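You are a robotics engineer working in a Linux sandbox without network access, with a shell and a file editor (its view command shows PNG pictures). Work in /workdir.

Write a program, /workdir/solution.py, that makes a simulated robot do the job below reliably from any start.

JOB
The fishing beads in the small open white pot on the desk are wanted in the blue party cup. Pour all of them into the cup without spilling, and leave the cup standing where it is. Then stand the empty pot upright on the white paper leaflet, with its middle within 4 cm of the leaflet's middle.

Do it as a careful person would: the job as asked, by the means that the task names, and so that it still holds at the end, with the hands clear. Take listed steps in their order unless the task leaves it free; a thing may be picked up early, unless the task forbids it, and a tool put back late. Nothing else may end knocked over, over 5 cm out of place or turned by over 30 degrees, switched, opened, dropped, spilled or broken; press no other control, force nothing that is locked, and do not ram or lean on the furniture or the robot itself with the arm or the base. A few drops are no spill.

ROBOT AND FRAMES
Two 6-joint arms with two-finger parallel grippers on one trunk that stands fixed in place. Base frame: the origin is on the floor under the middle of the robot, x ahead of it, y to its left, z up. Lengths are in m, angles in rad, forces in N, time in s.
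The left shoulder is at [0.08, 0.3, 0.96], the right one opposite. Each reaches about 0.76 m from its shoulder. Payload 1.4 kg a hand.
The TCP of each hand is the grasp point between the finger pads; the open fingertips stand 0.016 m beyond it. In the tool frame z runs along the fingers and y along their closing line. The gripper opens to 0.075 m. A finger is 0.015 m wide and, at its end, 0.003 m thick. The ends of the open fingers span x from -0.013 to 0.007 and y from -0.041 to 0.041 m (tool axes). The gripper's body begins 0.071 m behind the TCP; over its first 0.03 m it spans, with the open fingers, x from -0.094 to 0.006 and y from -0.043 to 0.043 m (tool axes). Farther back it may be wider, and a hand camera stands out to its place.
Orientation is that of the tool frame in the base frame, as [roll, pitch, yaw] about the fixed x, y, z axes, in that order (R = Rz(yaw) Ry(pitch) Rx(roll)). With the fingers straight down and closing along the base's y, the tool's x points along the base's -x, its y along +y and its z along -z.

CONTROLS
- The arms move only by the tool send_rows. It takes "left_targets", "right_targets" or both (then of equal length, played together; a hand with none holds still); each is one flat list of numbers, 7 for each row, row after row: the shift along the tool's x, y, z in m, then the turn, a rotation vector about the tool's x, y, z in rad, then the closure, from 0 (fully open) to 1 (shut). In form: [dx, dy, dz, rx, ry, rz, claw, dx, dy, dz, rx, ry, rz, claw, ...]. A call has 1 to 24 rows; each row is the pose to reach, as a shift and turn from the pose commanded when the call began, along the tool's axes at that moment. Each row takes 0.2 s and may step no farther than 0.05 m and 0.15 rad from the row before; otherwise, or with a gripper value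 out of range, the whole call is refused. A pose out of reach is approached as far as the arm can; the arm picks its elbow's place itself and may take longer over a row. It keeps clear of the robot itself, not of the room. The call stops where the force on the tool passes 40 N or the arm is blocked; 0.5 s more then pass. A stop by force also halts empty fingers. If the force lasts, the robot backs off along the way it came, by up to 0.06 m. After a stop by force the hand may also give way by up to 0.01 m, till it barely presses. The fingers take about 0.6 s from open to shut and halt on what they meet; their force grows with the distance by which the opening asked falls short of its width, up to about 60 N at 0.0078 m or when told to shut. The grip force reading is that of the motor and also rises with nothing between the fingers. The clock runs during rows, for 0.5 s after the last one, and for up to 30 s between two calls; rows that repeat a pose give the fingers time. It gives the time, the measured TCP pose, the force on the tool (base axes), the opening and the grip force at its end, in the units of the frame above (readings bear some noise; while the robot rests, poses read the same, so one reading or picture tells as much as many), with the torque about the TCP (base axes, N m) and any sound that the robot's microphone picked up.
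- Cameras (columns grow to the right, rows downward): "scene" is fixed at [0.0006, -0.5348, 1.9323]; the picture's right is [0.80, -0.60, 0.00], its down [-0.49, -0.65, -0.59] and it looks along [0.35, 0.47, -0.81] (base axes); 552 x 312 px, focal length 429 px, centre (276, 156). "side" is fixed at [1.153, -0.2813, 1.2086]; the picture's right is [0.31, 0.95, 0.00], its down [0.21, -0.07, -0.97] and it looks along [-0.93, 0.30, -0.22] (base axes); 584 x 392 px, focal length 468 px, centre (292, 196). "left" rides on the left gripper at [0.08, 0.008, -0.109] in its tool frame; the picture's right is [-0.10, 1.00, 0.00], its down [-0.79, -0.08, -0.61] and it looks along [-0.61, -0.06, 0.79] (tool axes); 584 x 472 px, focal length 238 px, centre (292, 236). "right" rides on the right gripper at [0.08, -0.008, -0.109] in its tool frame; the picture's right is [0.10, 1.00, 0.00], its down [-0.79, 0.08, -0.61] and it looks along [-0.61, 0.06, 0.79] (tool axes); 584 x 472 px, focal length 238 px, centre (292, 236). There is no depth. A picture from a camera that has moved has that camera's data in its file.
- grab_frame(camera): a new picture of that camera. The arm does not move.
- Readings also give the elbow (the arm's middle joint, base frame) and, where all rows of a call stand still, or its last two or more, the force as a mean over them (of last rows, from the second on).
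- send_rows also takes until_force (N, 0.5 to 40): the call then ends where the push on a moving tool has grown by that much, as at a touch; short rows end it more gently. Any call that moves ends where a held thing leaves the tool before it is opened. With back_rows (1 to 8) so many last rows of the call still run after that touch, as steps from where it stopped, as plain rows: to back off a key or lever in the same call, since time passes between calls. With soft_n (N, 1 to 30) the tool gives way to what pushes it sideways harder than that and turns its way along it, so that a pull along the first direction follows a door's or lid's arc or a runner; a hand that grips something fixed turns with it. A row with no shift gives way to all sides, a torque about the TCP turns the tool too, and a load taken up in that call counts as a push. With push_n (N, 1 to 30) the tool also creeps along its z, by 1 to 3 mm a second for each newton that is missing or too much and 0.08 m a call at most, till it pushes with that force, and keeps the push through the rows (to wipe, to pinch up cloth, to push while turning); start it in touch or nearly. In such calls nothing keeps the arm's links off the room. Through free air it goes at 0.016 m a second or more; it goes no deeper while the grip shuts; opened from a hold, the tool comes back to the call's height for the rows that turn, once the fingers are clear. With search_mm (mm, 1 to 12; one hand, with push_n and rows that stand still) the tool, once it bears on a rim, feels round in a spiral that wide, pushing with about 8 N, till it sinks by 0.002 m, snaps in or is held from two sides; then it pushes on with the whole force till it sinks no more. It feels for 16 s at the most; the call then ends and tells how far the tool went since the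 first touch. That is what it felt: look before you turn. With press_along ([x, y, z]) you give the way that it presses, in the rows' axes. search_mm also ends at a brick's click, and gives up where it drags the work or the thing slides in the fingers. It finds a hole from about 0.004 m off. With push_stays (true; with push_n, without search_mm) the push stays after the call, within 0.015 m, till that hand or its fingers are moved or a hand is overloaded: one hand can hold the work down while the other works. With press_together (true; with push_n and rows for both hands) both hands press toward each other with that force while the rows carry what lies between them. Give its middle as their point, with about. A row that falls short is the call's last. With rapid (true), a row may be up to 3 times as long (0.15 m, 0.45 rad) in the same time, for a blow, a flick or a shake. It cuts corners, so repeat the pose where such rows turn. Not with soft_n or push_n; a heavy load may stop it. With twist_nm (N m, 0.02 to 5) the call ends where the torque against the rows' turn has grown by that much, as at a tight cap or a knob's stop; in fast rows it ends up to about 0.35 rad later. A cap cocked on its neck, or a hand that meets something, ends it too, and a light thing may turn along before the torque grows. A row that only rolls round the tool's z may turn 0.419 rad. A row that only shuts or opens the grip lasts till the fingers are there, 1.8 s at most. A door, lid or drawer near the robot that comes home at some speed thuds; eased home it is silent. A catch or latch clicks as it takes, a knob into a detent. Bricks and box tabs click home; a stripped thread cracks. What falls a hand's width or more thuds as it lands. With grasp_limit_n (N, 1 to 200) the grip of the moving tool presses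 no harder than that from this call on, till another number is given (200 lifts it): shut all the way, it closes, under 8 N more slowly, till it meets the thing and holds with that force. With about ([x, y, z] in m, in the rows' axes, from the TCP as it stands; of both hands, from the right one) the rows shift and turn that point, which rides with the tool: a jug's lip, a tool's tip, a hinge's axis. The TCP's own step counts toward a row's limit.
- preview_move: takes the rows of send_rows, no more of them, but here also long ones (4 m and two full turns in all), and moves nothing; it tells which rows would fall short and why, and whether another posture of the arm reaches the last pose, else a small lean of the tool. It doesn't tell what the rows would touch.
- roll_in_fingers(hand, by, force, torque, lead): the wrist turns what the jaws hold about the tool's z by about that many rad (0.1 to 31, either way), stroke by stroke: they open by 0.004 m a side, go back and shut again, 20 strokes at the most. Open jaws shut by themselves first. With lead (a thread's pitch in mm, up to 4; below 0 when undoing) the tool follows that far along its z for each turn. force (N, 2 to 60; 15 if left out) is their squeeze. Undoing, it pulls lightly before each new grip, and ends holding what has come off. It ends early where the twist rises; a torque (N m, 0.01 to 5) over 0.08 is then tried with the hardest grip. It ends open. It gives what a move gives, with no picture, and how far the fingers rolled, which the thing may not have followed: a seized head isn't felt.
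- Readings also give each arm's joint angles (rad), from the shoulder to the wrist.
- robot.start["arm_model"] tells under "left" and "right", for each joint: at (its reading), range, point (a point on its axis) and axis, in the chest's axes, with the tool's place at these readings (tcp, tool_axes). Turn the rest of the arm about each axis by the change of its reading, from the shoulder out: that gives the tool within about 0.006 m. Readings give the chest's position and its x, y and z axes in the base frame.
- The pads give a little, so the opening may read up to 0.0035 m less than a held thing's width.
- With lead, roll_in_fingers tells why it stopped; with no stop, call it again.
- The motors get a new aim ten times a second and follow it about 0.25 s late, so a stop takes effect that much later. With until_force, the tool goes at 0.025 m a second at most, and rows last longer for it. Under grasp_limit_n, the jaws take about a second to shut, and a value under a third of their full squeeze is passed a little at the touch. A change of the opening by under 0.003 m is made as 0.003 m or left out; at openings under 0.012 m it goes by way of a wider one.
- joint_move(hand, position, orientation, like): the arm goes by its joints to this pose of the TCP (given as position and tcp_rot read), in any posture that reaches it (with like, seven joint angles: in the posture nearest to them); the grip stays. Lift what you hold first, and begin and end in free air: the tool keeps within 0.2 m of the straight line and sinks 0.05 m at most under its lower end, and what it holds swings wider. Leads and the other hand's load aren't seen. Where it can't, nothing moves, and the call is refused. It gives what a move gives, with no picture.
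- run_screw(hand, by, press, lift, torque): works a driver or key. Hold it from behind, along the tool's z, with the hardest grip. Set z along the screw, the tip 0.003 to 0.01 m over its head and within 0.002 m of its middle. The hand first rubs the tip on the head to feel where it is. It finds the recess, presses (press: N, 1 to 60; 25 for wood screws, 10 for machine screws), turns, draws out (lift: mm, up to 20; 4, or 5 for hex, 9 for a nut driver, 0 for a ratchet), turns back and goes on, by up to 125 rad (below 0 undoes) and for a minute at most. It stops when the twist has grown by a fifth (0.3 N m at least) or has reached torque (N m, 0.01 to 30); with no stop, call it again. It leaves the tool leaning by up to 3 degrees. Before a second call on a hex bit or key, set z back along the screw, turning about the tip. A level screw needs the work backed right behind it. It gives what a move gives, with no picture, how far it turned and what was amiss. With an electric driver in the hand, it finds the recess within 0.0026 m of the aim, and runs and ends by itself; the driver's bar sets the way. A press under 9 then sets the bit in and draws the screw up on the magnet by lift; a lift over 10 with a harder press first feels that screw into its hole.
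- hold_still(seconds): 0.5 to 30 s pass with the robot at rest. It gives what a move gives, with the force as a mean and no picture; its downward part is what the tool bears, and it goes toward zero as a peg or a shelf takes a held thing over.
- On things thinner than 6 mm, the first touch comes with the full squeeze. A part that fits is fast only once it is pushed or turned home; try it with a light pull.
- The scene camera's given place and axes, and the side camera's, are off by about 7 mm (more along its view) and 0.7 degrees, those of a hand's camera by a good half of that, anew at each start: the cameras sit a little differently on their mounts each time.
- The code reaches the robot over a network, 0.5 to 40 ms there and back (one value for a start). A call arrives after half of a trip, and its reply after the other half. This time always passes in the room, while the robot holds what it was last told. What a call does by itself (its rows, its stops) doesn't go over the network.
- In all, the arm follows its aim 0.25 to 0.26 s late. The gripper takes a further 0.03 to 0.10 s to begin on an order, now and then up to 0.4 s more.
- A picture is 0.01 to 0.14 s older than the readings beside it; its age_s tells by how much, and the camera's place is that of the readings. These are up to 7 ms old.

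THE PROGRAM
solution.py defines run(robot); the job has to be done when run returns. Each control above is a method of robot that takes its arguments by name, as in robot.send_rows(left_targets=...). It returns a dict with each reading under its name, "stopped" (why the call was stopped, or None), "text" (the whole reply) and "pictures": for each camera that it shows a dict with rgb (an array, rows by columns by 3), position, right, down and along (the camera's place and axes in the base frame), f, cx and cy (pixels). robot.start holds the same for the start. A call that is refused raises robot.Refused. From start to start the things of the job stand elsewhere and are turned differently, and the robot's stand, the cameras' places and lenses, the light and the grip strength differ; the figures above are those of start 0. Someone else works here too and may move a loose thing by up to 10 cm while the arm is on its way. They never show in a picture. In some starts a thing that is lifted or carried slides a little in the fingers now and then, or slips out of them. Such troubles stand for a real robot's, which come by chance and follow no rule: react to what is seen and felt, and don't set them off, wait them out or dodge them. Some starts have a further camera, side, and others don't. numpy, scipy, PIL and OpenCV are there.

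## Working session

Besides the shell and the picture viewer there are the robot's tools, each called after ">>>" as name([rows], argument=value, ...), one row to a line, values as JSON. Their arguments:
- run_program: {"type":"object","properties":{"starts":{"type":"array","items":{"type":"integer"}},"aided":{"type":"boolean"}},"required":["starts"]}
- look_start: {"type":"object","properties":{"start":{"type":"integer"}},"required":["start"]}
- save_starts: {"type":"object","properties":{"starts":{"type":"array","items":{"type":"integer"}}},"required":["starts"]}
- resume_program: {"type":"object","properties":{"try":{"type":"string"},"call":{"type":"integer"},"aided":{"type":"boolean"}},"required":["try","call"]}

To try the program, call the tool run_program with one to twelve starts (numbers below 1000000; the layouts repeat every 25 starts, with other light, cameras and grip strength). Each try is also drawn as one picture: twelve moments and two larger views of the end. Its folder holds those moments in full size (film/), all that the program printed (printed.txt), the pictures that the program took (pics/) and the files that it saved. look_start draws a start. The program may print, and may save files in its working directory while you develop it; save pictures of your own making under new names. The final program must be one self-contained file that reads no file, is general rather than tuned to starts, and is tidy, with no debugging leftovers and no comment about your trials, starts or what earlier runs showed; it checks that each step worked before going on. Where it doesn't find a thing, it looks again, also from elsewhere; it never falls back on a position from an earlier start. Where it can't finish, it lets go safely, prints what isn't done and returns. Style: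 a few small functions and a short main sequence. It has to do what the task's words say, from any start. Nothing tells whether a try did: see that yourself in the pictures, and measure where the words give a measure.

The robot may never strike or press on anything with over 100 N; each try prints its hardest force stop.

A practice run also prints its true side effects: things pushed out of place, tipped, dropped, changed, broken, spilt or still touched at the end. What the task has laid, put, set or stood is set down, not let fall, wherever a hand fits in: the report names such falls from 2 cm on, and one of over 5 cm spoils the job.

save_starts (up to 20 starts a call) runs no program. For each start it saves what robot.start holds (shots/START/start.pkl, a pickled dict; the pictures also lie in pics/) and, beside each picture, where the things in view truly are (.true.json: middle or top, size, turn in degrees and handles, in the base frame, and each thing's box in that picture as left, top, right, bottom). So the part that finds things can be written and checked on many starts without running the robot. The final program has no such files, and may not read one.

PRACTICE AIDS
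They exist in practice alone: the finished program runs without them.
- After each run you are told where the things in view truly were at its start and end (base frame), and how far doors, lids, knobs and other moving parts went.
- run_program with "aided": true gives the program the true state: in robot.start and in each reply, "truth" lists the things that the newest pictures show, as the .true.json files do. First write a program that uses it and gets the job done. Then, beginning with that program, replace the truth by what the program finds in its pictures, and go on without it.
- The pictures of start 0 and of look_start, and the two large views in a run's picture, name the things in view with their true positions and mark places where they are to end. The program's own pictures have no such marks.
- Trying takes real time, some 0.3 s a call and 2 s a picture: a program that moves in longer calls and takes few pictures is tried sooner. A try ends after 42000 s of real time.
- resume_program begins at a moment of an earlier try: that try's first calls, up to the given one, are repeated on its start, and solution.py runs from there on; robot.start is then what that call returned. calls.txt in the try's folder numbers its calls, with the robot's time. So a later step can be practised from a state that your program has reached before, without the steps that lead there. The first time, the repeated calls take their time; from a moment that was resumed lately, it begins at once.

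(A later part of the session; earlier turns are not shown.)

>>> run_program(starts=[0,2,4,7], aided=true)

```text
start 0: the program ran to its end; ended at 71 s after 51 calls; force stops 0; side effects: bead pot tipped; picture: runs/017_start0/film.png
truly, at the start (base frame, m): bead pot middle [0.439, 0.021, 0.79], turned 78.0 degrees; blue party cup middle [0.585, 0.007, 0.822], turned 126.0 degrees; reel leaflet middle [0.541, 0.152, 0.761], turned -45.0 degrees; humidity dial middle [0.359, 0.503, 0.798], turned to 0.0 degrees (shut 0.0, open 180.0); silver swivel middle [0.67, 0.211, 0.813], turned -66.0 degrees; silver swivel middle [0.688, 0.225, 0.813], turned -65.0 degrees; silver swivel middle [0.706, 0.242, 0.812], turned -42.0 degrees; clear swivel box lid middle [0.704, 0.217, 0.827], turned to -0.0 degrees (shut 0.0, open 110.0); gold swivel middle [0.693, 0.182, 0.813], turned -46.0 degrees; clear swivel box middle [0.707, 0.22, 0.816], turned -51.0 degrees; black reel case lid middle [0.703, 0.205, 0.805], turned to -0.0 degrees (shut 0.0, open 110.0); gold swivel middle [0.713, 0.197, 0.813], turned -50.0 degrees; black reel case middle [0.705, 0.207, 0.781], turned -41.0 degrees; tan stone middle [0.639, -0.082, 0.778], turned -25.0 degrees; control key middle [0.684, -0.112, 0.783], slid to -0.0 (shut 0.0, open 0.003); alt key middle [0.709, -0.136, 0.783], slid to -0.0 (shut 0.0, open 0.003)
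truly, at the end (base frame, m): bead pot middle [0.439, 0.036, 0.787], turned 132.0 degrees; blue party cup middle [0.585, 0.007, 0.822], turned 126.0 degrees; reel leaflet middle [0.541, 0.152, 0.761], turned -45.0 degrees; tan stone middle [0.639, -0.082, 0.778], turned -25.0 degrees; silver swivel middle [0.67, 0.211, 0.813], turned -66.0 degrees; gold swivel middle [0.693, 0.182, 0.813], turned -46.0 degrees; control key middle [0.684, -0.112, 0.783], slid to -0.0 (shut 0.0, open 0.003); left shift key middle [0.701, -0.097, 0.783], slid to -0.0 (shut 0.0, open 0.003); caps key middle [0.713, -0.081, 0.783], slid to -0.0 (shut 0.0, open 0.003); tab key middle [0.725, -0.064, 0.783], slid to -0.0 (shut 0.0, open 0.003); silver swivel middle [0.688, 0.225, 0.813], turned -65.0 degrees; black reel case lid middle [0.703, 0.205, 0.805], turned to -0.0 degrees (shut 0.0, open 110.0); escape key middle [0.738, -0.049, 0.783], slid to -0.0 (shut 0.0, open 0.003); gold swivel middle [0.713, 0.197, 0.813], turned -50.0 degrees; clear swivel box lid middle [0.704, 0.217, 0.827], turned to -0.0 degrees (shut 0.0, open 110.0); black reel case middle [0.705, 0.207, 0.781], turned -41.0 degrees
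truly, parts that move: humidity dial turns from 0 (shut) to 180 (open) degrees: 0 at the start, 0 to 0 on the way, 0 at the end; clear swivel box lid turns from 0 (shut) to 110 (open) degrees: -0 at the start, -0 to -0 on the way, -0 at the end; black reel case lid turns from 0 (shut) to 110 (open) degrees: -0 at the start, -0 to -0 on the way, -0 at the end; control key slides from 0 (shut) to 3 (open) mm: -0 at the start, -0 to -0 on the way, -0 at the end; alt key slides from 0 (shut) to 3 (open) mm: -0 at the start, -0 to -0 on the way, -0 at the end; left shift key slides from 0 (shut) to 3 (open) mm: -0 at the start, -0 to -0 on the way, -0 at the end; caps key slides from 0 (shut) to 3 (open) mm: -0 at the start, -0 to -0 on the way, -0 at the end; tab key slides from 0 (shut) to 3 (open) mm: -0 at the start, -0 to -0 on the way, -0 at the end
250 {'name': 'bead pot', 'centre': [0.439, 0.036, 0.787], 'size': [0.056, 0.056, 0.06], 'yaw': 132.0, 'tilt': 91, 'foot_top_z': [0.751, 0.823]}

start 2: the program ran to its end; ended at 78 s after 52 calls; force stops 0; side effects: bead pot tipped; picture: runs/017_start2/film.png
truly, at the start (base frame, m): bead pot middle [0.411, -0.019, 0.79], turned -133.0 degrees; blue party cup middle [0.617, -0.004, 0.822], turned -139.0 degrees; reel leaflet middle [0.506, 0.117, 0.761], turned -45.0 degrees; humidity dial middle [0.324, 0.468, 0.798], turned to 0.0 degrees (shut 0.0, open 180.0); silver swivel middle [0.635, 0.175, 0.813], turned -66.0 degrees; silver swivel middle [0.653, 0.19, 0.813], turned -65.0 degrees; tan stone middle [0.603, -0.117, 0.778], turned -25.0 degrees; silver swivel middle [0.67, 0.206, 0.812], turned -42.0 degrees; clear swivel box lid middle [0.669, 0.182, 0.827], turned to -0.0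 degrees (shut 0.0, open 110.0); clear swivel box middle [0.672, 0.184, 0.816], turned -51.0 degrees; black reel case lid middle [0.668, 0.17, 0.805], turned to -0.0 degrees (shut 0.0, open 110.0); gold swivel middle [0.658, 0.146, 0.813], turned -46.0 degrees; control key middle [0.649, -0.147, 0.783], slid to -0.0 (shut 0.0, open 0.003); alt key middle [0.674, -0.172, 0.783], slid to -0.0 (shut 0.0, open 0.003); gold swivel middle [0.678, 0.162, 0.813], turned -50.0 degrees; black reel case middle [0.67, 0.172, 0.781], turned -41.0 degrees
truly, at the end (base frame, m): bead pot middle [0.416, 0.01, 0.787], turned 58.0 degrees; blue party cup middle [0.617, -0.004, 0.822], turned -139.0 degrees; reel leaflet middle [0.506, 0.117, 0.761], turned -45.0 degrees; tan stone middle [0.603, -0.117, 0.778], turned -25.0 degrees; control key middle [0.649, -0.147, 0.783], slid to -0.0 (shut 0.0, open 0.003); silver swivel middle [0.635, 0.175, 0.813], turned -66.0 degrees; gold swivel middle [0.658, 0.146, 0.813], turned -46.0 degrees; left shift key middle [0.665, -0.132, 0.783], slid to -0.0 (shut 0.0, open 0.003); caps key middle [0.677, -0.116, 0.783], slid to -0.0 (shut 0.0, open 0.003); tab key middle [0.689, -0.1, 0.783], slid to -0.0 (shut 0.0, open 0.003); escape key middle [0.702, -0.084, 0.783], slid to -0.0 (shut 0.0, open 0.003); black reel case lid middle [0.668, 0.17, 0.805], turned to -0.0 degrees (shut 0.0, open 110.0); silver swivel middle [0.653, 0.19, 0.813], turned -65.0 degrees; gold swivel middle [0.678, 0.162, 0.813], turned -50.0 degrees; alt key middle [0.674, -0.172, 0.783], slid to -0.0 (shut 0.0, open 0.003); clear swivel box lid middle [0.669, 0.182, 0.827], turned to -0.0 degrees (shut 0.0, open 110.0)
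truly, parts that move: humidity dial turns from 0 (shut) to 180 (open) degrees: 0 at the start, 0 to 0 on the way, 0 at the end; clear swivel box lid turns from 0 (shut) to 110 (open) degrees: -0 at the start, -0 to -0 on the way, -0 at the end; black reel case lid turns from 0 (shut) to 110 (open) degrees: -0 at the start, -0 to -0 on the way, -0 at the end; control key slides from 0 (shut) to 3 (open) mm: -0 at the start, -0 to -0 on the way, -0 at the end; alt key slides from 0 (shut) to 3 (open) mm: -0 at the start, -0 to -0 on the way, -0 at the end; left shift key slides from 0 (shut) to 3 (open) mm: -0 at the start, -0 to -0 on the way, -0 at the end; z key slides from 0 (shut) to 3 (open) mm: -0 at the start, -0 to -0 on the way, -0 at the end; caps key slides from 0 (shut) to 3 (open) mm: -0 at the start, -0 to -0 on the way, -0 at the end
190 {'name': 'bead pot', 'centre': [0.416, 0.01, 0.787], 'size': [0.056, 0.056, 0.06], 'yaw': 58.0, 'tilt': 91, 'foot_top_z': [0.751, 0.823]}

start 4: the program ran to its end; ended at 82 s after 57 calls; force stops 0; side effects: bead pot tipped; picture: runs/017_start4/film.png
truly, at the start (base frame, m): bead pot middle [0.44, -0.057, 0.79], turned -139.0 degrees; blue party cup middle [0.615, -0.042, 0.822], turned 134.0 degrees; reel leaflet middle [0.541, 0.081, 0.761], turned -45.0 degrees; humidity dial middle [0.359, 0.433, 0.798], turned to 0.0 degrees (shut 0.0, open 180.0); tan stone middle [0.639, -0.152, 0.778], turned -25.0 degrees; silver swivel middle [0.67, 0.14, 0.813], turned -66.0 degrees; control key middle [0.684, -0.182, 0.783], slid to -0.0 (shut 0.0, open 0.003); alt key middle [0.709, -0.207, 0.783], slid to -0.0 (shut 0.0, open 0.003); left shift key middle [0.701, -0.168, 0.783],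 slid to -0.0 (shut 0.0, open 0.003); clear swivel box lid middle [0.704, 0.146, 0.827], turned to -0.0 degrees (shut 0.0, open 110.0); clear swivel box middle [0.707, 0.149, 0.816], turned -51.0 degrees; black reel case lid middle [0.703, 0.134, 0.805], turned to -0.0 degrees (shut 0.0, open 110.0); z key middle [0.723, -0.19, 0.783], slid to -0.0 (shut 0.0, open 0.003); caps key middle [0.713, -0.151, 0.783], slid to -0.0 (shut 0.0, open 0.003); x key middle [0.736, -0.203, 0.783], slid to -0.0 (shut 0.0, open 0.003); dehumidifier power button middle [0.19, 0.588, 0.796], slid to -0.0 (shut 0.0, open 0.003)
truly, at the end (base frame, m): bead pot middle [0.446, -0.02, 0.787], turned 50.0 degrees; blue party cup middle [0.615, -0.042, 0.822], turned 134.0 degrees; reel leaflet middle [0.541, 0.081, 0.761], turned -45.0 degrees; tan stone middle [0.639, -0.152, 0.778], turned -25.0 degrees; control key middle [0.684, -0.182, 0.783], slid to -0.0 (shut 0.0, open 0.003); gold swivel middle [0.693, 0.111, 0.813], turned -46.0 degrees; left shift key middle [0.701, -0.168, 0.783], slid to -0.0 (shut 0.0, open 0.003); caps key middle [0.713, -0.151, 0.783], slid to -0.0 (shut 0.0, open 0.003); tab key middle [0.725, -0.135, 0.783], slid to -0.0 (shut 0.0, open 0.003); escape key middle [0.738, -0.12, 0.783], slid to -0.0 (shut 0.0, open 0.003); black reel case lid middle [0.703, 0.134, 0.805], turned to -0.0 degrees (shut 0.0, open 110.0); clear swivel box lid middle [0.704, 0.146, 0.827], turned to -0.0 degrees (shut 0.0, open 110.0); black reel case middle [0.705, 0.137, 0.781], turned -41.0 degrees; alt key middle [0.709, -0.207, 0.783], slid to -0.0 (shut 0.0, open 0.003); clear swivel box middle [0.707, 0.149, 0.816], turned -51.0 degrees; z key middle [0.723, -0.19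, 0.783], slid to -0.0 (shut 0.0, open 0.003)
truly, parts that move: humidity dial turns from 0 (shut) to 180 (open) degrees: 0 at the start, 0 to 0 on the way, 0 at the end; control key slides from 0 (shut) to 3 (open) mm: -0 at the start, -0 to -0 on the way, -0 at the end; alt key slides from 0 (shut) to 3 (open) mm: -0 at the start, -0 to -0 on the way, -0 at the end; left shift key slides from 0 (shut) to 3 (open) mm: -0 at the start, -0 to -0 on the way, -0 at the end; clear swivel box lid turns from 0 (shut) to 110 (open) degrees: -0 at the start, -0 to -0 on the way, -0 at the end; black reel case lid turns from 0 (shut) to 110 (open) degrees: -0 at the start, -0 to -0 on the way, -0 at the end; z key slides from 0 (shut) to 3 (open) mm: -0 at the start, -0 to -0 on the way, -0 at the end; caps key slides from 0 (shut) to 3 (open) mm: -0 at the start, -0 to -0 on the way, -0 at the end
190 {'name': 'bead pot', 'centre': [0.446, -0.02, 0.787], 'size': [0.056, 0.056, 0.06], 'yaw': 50.0, 'tilt': 91, 'foot_top_z': [0.751, 0.823]}

start 7: the program ran to its end; ended at 77 s after 53 calls; force stops 0; side effects: bead pot tipped; picture: runs/017_start7/film.png
truly, at the start (base frame, m): bead pot middle [0.419, -0.031, 0.79], turned -123.0 degrees; blue party cup middle [0.613, -0.037, 0.822], turned 30.0 degrees; reel leaflet middle [0.541, 0.081, 0.761], turned -45.0 degrees; humidity dial middle [0.359, 0.433, 0.798], turned to 0.0 degrees (shut 0.0, open 180.0); tan stone middle [0.639, -0.152, 0.778], turned -25.0 degrees; silver swivel middle [0.67, 0.14, 0.813], turned -66.0 degrees; control key middle [0.684, -0.182, 0.783], slid to -0.0 (shut 0.0, open 0.003); silver swivel middle [0.688, 0.154, 0.813], turned -65.0 degrees; alt key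 middle [0.709, -0.207, 0.783], slid to -0.0 (shut 0.0, open 0.003); left shift key middle [0.701, -0.168, 0.783], slid to -0.0 (shut 0.0, open 0.003); clear swivel box lid middle [0.704, 0.146, 0.827], turned to -0.0 degrees (shut 0.0, open 110.0); clear swivel box middle [0.707, 0.149, 0.816], turned -51.0 degrees; z key middle [0.723, -0.19, 0.783], slid to -0.0 (shut 0.0, open 0.003); black reel case lid middle [0.703, 0.134, 0.805], turned to -0.0 degrees (shut 0.0, open 110.0); caps key middle [0.713, -0.151, 0.783], slid to -0.0 (shut 0.0, open 0.003); x key middle [0.736, -0.203, 0.783], slid to -0.0 (shut 0.0, open 0.003)
truly, at the end (base frame, m): bead pot middle [0.426, -0.008, 0.787], turned -7.0 degrees; blue party cup middle [0.613, -0.037, 0.822], turned 30.0 degrees; reel leaflet middle [0.541, 0.081, 0.761], turned -45.0 degrees; tan stone middle [0.639, -0.152, 0.778], turned -25.0 degrees; silver swivel middle [0.67, 0.14, 0.813], turned -66.0 degrees; control key middle [0.684, -0.182, 0.783], slid to -0.0 (shut 0.0, open 0.003); silver swivel middle [0.688, 0.154, 0.813], turned -65.0 degrees; black reel case lid middle [0.703, 0.134, 0.805], turned to -0.0 degrees (shut 0.0, open 110.0); left shift key middle [0.701, -0.168, 0.783], slid to -0.0 (shut 0.0, open 0.003); caps key middle [0.713, -0.151, 0.783], slid to -0.0 (shut 0.0, open 0.003); clear swivel box lid middle [0.704, 0.146, 0.827], turned to -0.0 degrees (shut 0.0, open 110.0); black reel case middle [0.705, 0.137, 0.781], turned -41.0 degrees; tab key middle [0.725, -0.135, 0.783], slid to -0.0 (shut 0.0, open 0.003); clear swivel box middle [0.707, 0.149, 0.816], turned -51.0 degrees; escape key middle [0.738, -0.12, 0.783], slid to -0.0 (shut 0.0, open 0.003); silver swivel middle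 [0.706, 0.171, 0.812], turned -42.0 degrees
truly, parts that move: humidity dial turns from 0 (shut) to 180 (open) degrees: 0 at the start, 0 to 0 on the way, 0 at the end; control key slides from 0 (shut) to 3 (open) mm: -0 at the start, -0 to -0 on the way, -0 at the end; alt key slides from 0 (shut) to 3 (open) mm: -0 at the start, -0 to -0 on the way, -0 at the end; left shift key slides from 0 (shut) to 3 (open) mm: -0 at the start, -0 to -0 on the way, -0 at the end; clear swivel box lid turns from 0 (shut) to 110 (open) degrees: -0 at the start, -0 to -0 on the way, -0 at the end; z key slides from 0 (shut) to 3 (open) mm: -0 at the start, -0 to -0 on the way, -0 at the end; black reel case lid turns from 0 (shut) to 110 (open) degrees: -0 at the start, -0 to -0 on the way, -0 at the end; caps key slides from 0 (shut) to 3 (open) mm: -0 at the start, -0 to -0 on the way, -0 at the end
130 {'name': 'bead pot', 'centre': [0.426, -0.008, 0.787], 'size': [0.056, 0.056, 0.06], 'yaw': -7.0, 'tilt': 91, 'foot_top_z': [0.751, 0.823]}
```

```bash
cd /workdir && cp dev/main.py solution.py && grep LAID runs/017*/log.txt && python3 - <<'E'
from PIL import Image, ImageDraw
import glob, os, json, numpy as np
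W,H=260,210
m=Image.new('RGB',(6*W,4*H))
for r,s in enumerate((0,2,4,7)):
    fs=sorted(glob.glob(f'runs/017_start{s}/pics/*_left.png'))[-12:]
    for i,k in enumerate((0,4,6,8,10,11)):
        a=Image.open(fs[k]).convert('RGB').resize((W,H),Image.LANCZOS); ImageDraw.Draw(a).text((4,4),f'{s} {k}',fill=(255,0,0)); m.paste(a,(i*W,r*H))
m.save('dev/lay.png')
E
```

```text
runs/017_start0/log.txt:LAID yaw 217
runs/017_start2/log.txt:LAID yaw 151
runs/017_start4/log.txt:LAID yaw 149
runs/017_start7/log.txt:LAID yaw 89
```

View /workdir/dev/lay.png

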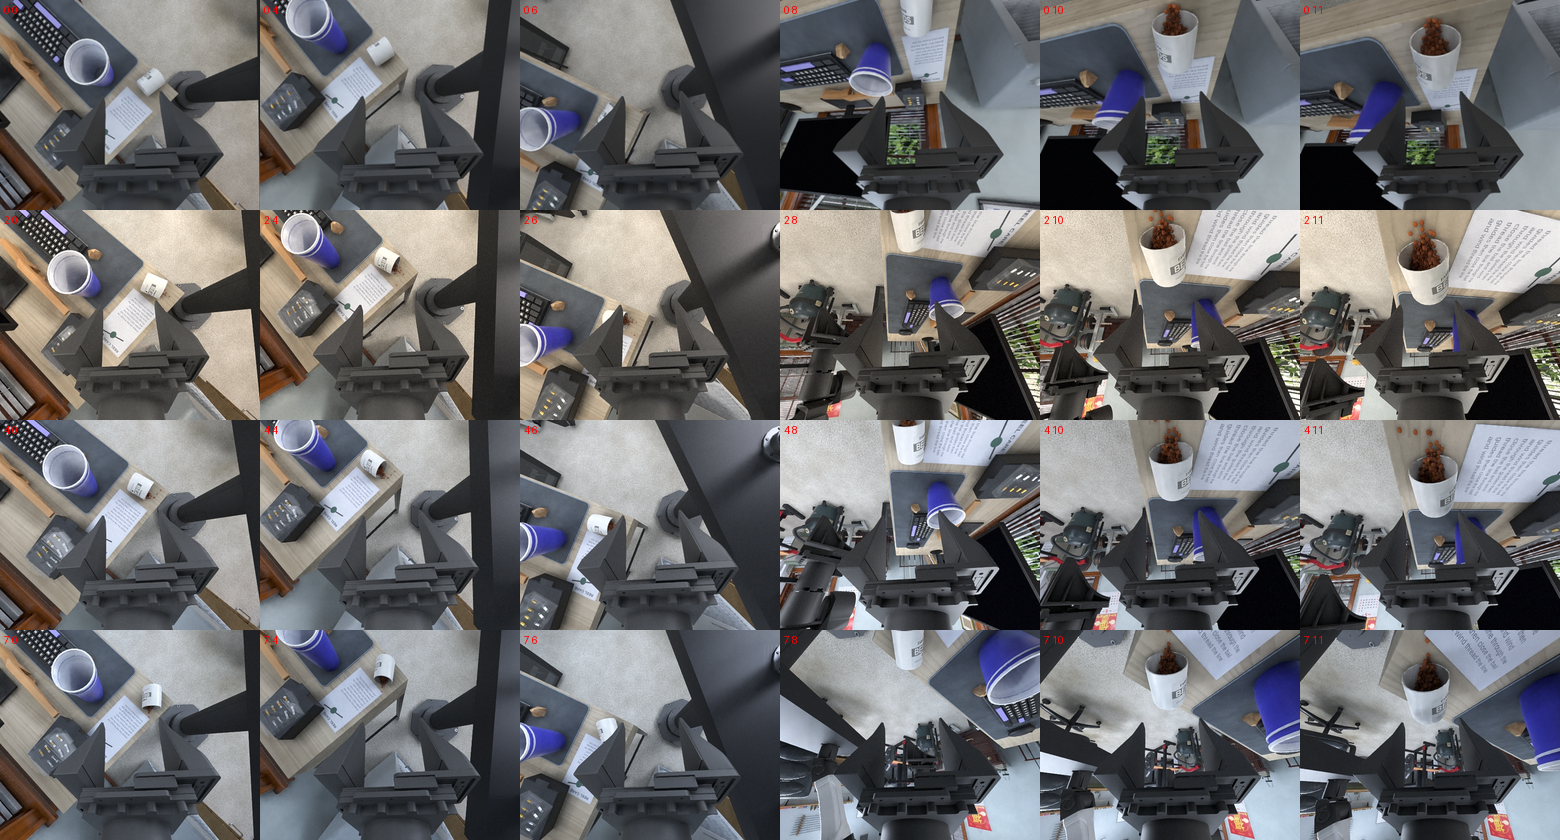

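```bash
cd /workdir && python3 - <<'E'
from PIL import Image, ImageDraw
import glob, os, json, numpy as np, cv2
from scipy import ndimage as ni
def crop(d):
    fs=sorted(glob.glob(d+'/film/*.png'))
    a,b=[np.array(Image.open(f).convert('RGB')).astype(float) for f in (fs[0],fs[-1])]
    blue=(b[...,2]-b[...,0]>60)&(b[...,2]-b[...,1]>60)
    lab,n=ni.label(ni.binary_opening(blue)); k=np.argmax(ni.sum(blue,lab,range(1,n+1)))+1
    y,x=map(int,ni.center_of_mass(lab==k))
    # what has turned brown between the first and the last frame
    br=lambda im: np.log(im[...,0]+10)-np.log(im[...,1:]+10).mean(-1)
    new=(br(b)-br(a)>0.15)&(br(b)>0.25)&(b[...,0]<150)
    v=b.copy(); v[new]=(0,255,0)
    im=Image.fromarray(v.astype('uint8')).crop((x-65,y-65,x+65,y+45)).resize((260,220),Image.NEAREST)
    ImageDraw.Draw(im).text((3,3),d.split('/')[-1],fill=(255,0,0)); return im
ds=[d for d in sorted(glob.glob('runs/01[34]_start*')) if '215' not in d]+sorted(glob.glob('runs/017_start*'))
m=Image.new('RGB',(7*260,4*220))
for i,d in enumerate(ds): m.paste(crop(d),((i%7)*260,(i//7)*220))
m.save('dev/stray.png')
E
```

```text
(no output)
```

View /workdir/dev/stray.png

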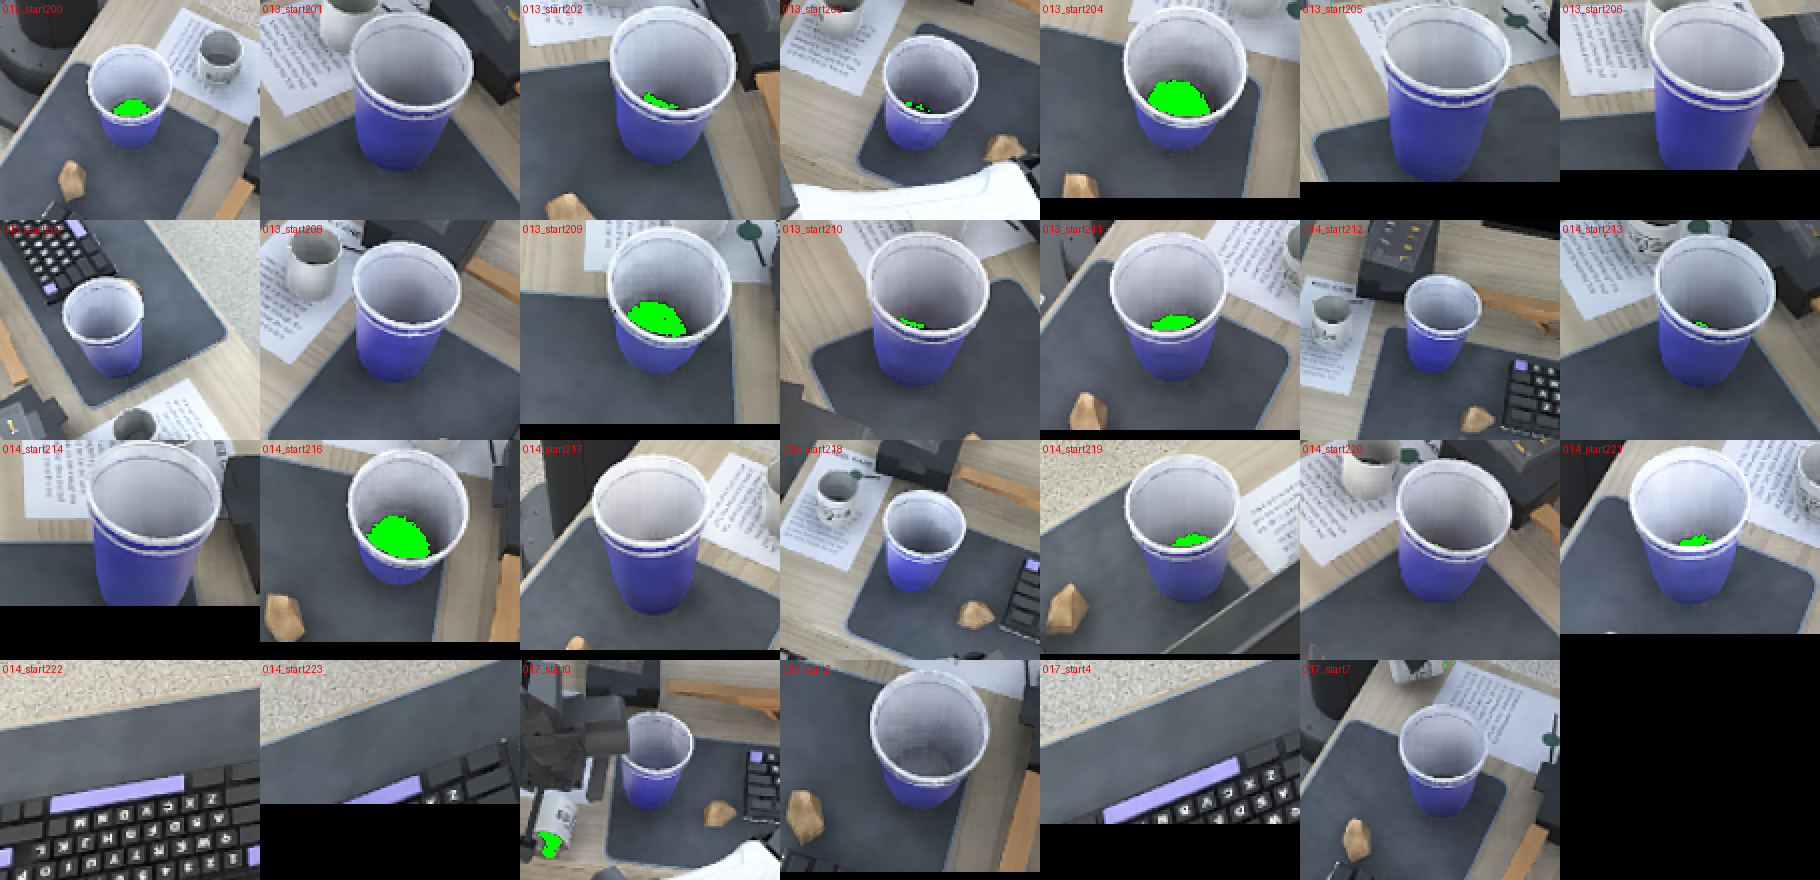

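```bash
cd /workdir && python3 - <<'E'
from PIL import Image
import glob, numpy as np
m=Image.new('RGB',(1280,800))
for i,s in enumerate((222,223)):
    d=f'runs/014_start{s}'
    fs=sorted(glob.glob(d+'/film/*.png'))
    a,b=[np.array(Image.open(f).convert('RGB')).astype(float) for f in (fs[0],fs[-1])]
    br=lambda im: np.log(im[...,0]+10)-np.log(im[...,1:]+10).mean(-1)
    new=(br(b)-br(a)>0.15)&(br(b)>0.25)&(b[...,0]<150)
    b[new]=(0,255,0); m.paste(Image.fromarray(b.astype('uint8')),(i*640,0))
    m.paste(Image.open(sorted(glob.glob(d+'/pics/*_left.png'))[-1]).convert('RGB').crop((80,0,400,200)).resize((640,400),Image.LANCZOS),(i*640,400))
m.save('dev/stray2.png')
E
cmp solution.py runs/014_start223/solution.py && echo "solution.py is the version of the 24 unaided tries"; grep -c "truth\|open(" solution.py; python3 -m pyflakes solution.py 2>&1 | head
```

```text
solution.py is the version of the 24 unaided tries
0
python3.13: No module named pyflakes
```

View /workdir/dev/stray2.png

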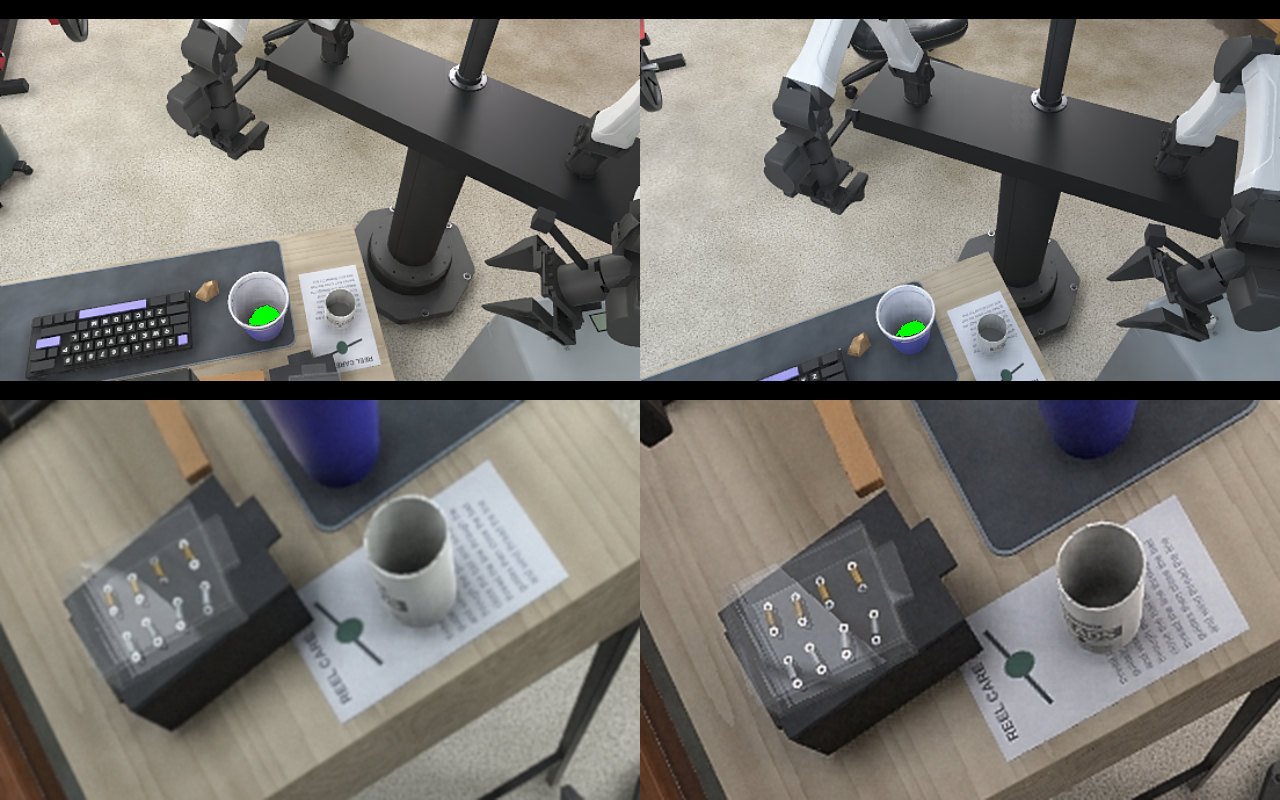

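>>> run_program(starts=[224])

```text
start 224: the program ran to its end; ended at 100 s after 70 calls; force stops 0; side effects: none; picture: runs/018_start224/film.png
truly, at the start (base frame, m): bead pot middle [0.392, 0.014, 0.79], turned 117.0 degrees; blue party cup middle [0.571, -0.005, 0.822], turned 46.0 degrees; reel leaflet middle [0.506, 0.117, 0.761], turned -45.0 degrees; humidity dial middle [0.324, 0.468, 0.798], turned to 0.0 degrees (shut 0.0, open 180.0); tan stone middle [0.603, -0.117, 0.778], turned -25.0 degrees; clear swivel box lid middle [0.669, 0.182, 0.827], turned to -0.0 degrees (shut 0.0, open 110.0); clear swivel box middle [0.672, 0.184, 0.816], turned -51.0 degrees; control key middle [0.649, -0.147, 0.783], slid to -0.0 (shut 0.0, open 0.003); black reel case lid middle [0.668, 0.17, 0.805], turned to -0.0 degrees (shut 0.0, open 110.0); alt key middle [0.674, -0.172, 0.783], slid to -0.0 (shut 0.0, open 0.003); black reel case middle [0.67, 0.172, 0.781], turned -41.0 degrees; left shift key middle [0.665, -0.132, 0.783], slid to -0.0 (shut 0.0, open 0.003); z key middle [0.687, -0.154, 0.783], slid to -0.0 (shut 0.0, open 0.003); x key middle [0.701, -0.168, 0.783], slid to -0.0 (shut 0.0, open 0.003); caps key middle [0.677, -0.116, 0.783], slid to -0.0 (shut 0.0, open 0.003); c key middle [0.715, -0.182, 0.783], slid to -0.0 (shut 0.0, open 0.003)
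truly, at the end (base frame, m): bead pot middle [0.512, 0.124, 0.791], turned 133.0 degrees; blue party cup middle [0.571, -0.005, 0.822], turned 46.0 degrees; reel leaflet middle [0.506, 0.117, 0.761], turned -45.0 degrees; silver swivel middle [0.635, 0.175, 0.813], turned -66.0 degrees; silver swivel middle [0.653, 0.19, 0.813], turned -65.0 degrees; clear swivel box lid middle [0.669, 0.182, 0.827], turned to -0.0 degrees (shut 0.0, open 110.0); silver swivel middle [0.67, 0.206, 0.812], turned -42.0 degrees; clear swivel box middle [0.672, 0.184, 0.816], turned -51.0 degrees; silver swivel middle [0.684, 0.219, 0.812], turned -49.0 degrees; gold swivel middle [0.658, 0.146, 0.813], turned -46.0 degrees; black reel case lid middle [0.668, 0.17, 0.805], turned to -0.0 degrees (shut 0.0, open 110.0); gold swivel middle [0.678, 0.162, 0.813], turned -50.0 degrees; gold swivel middle [0.693, 0.177, 0.813], turned -54.0 degrees; black reel case middle [0.67, 0.172, 0.781], turned -41.0 degrees; gold swivel middle [0.711, 0.189, 0.812], turned -57.0 degrees; tan stone middle [0.603, -0.117, 0.778], turned -25.0 degrees
truly, parts that move: humidity dial turns from 0 (shut) to 180 (open) degrees: 0 at the start, 0 to 0 on the way, 0 at the end; clear swivel box lid turns from 0 (shut) to 110 (open) degrees: -0 at the start, -0 to -0 on the way, -0 at the end; control key slides from 0 (shut) to 3 (open) mm: -0 at the start, -0 to -0 on the way, -0 at the end; black reel case lid turns from 0 (shut) to 110 (open) degrees: -0 at the start, -0 to -0 on the way, -0 at the end; alt key slides from 0 (shut) to 3 (open) mm: -0 at the start, -0 to -0 on the way, -0 at the end; left shift key slides from 0 (shut) to 3 (open) mm: -0 at the start, -0 to -0 on the way, -0 at the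 end; z key slides from 0 (shut) to 3 (open) mm: -0 at the start, -0 to -0 on the way, -0 at the end; x key slides from 0 (shut) to 3 (open) mm: -0 at the start, -0 to -0 on the way, -0 at the end
Done.
```

```bash
cd /workdir && python3 - <<'E'
from PIL import Image
import glob, numpy as np
d='runs/018_start224'
m=Image.new('RGB',(1224,472))
fs=sorted(glob.glob(d+'/film/*.png'))
a,b=[np.array(Image.open(f).convert('RGB')).astype(float) for f in (fs[0],fs[-1])]
br=lambda im: np.log(im[...,0]+10)-np.log(im[...,1:]+10).mean(-1)
b[(br(b)-br(a)>0.15)&(br(b)>0.25)&(b[...,0]<150)]=(0,255,0)
m.paste(Image.fromarray(b.astype('uint8')),(0,0))
m.paste(Image.open(sorted(glob.glob(d+'/pics/*_left.png'))[-3]).convert('RGB'),(640,0))
m.save('dev/end224.png')
E
cmp solution.py runs/018_start224/solution.py && echo same
```

```text
same
```

View /workdir/dev/end224.png

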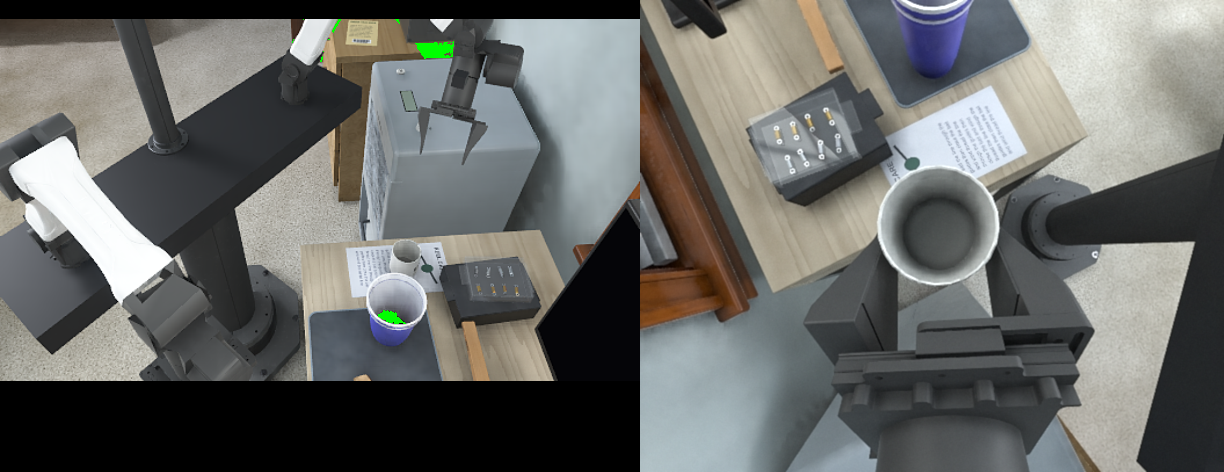

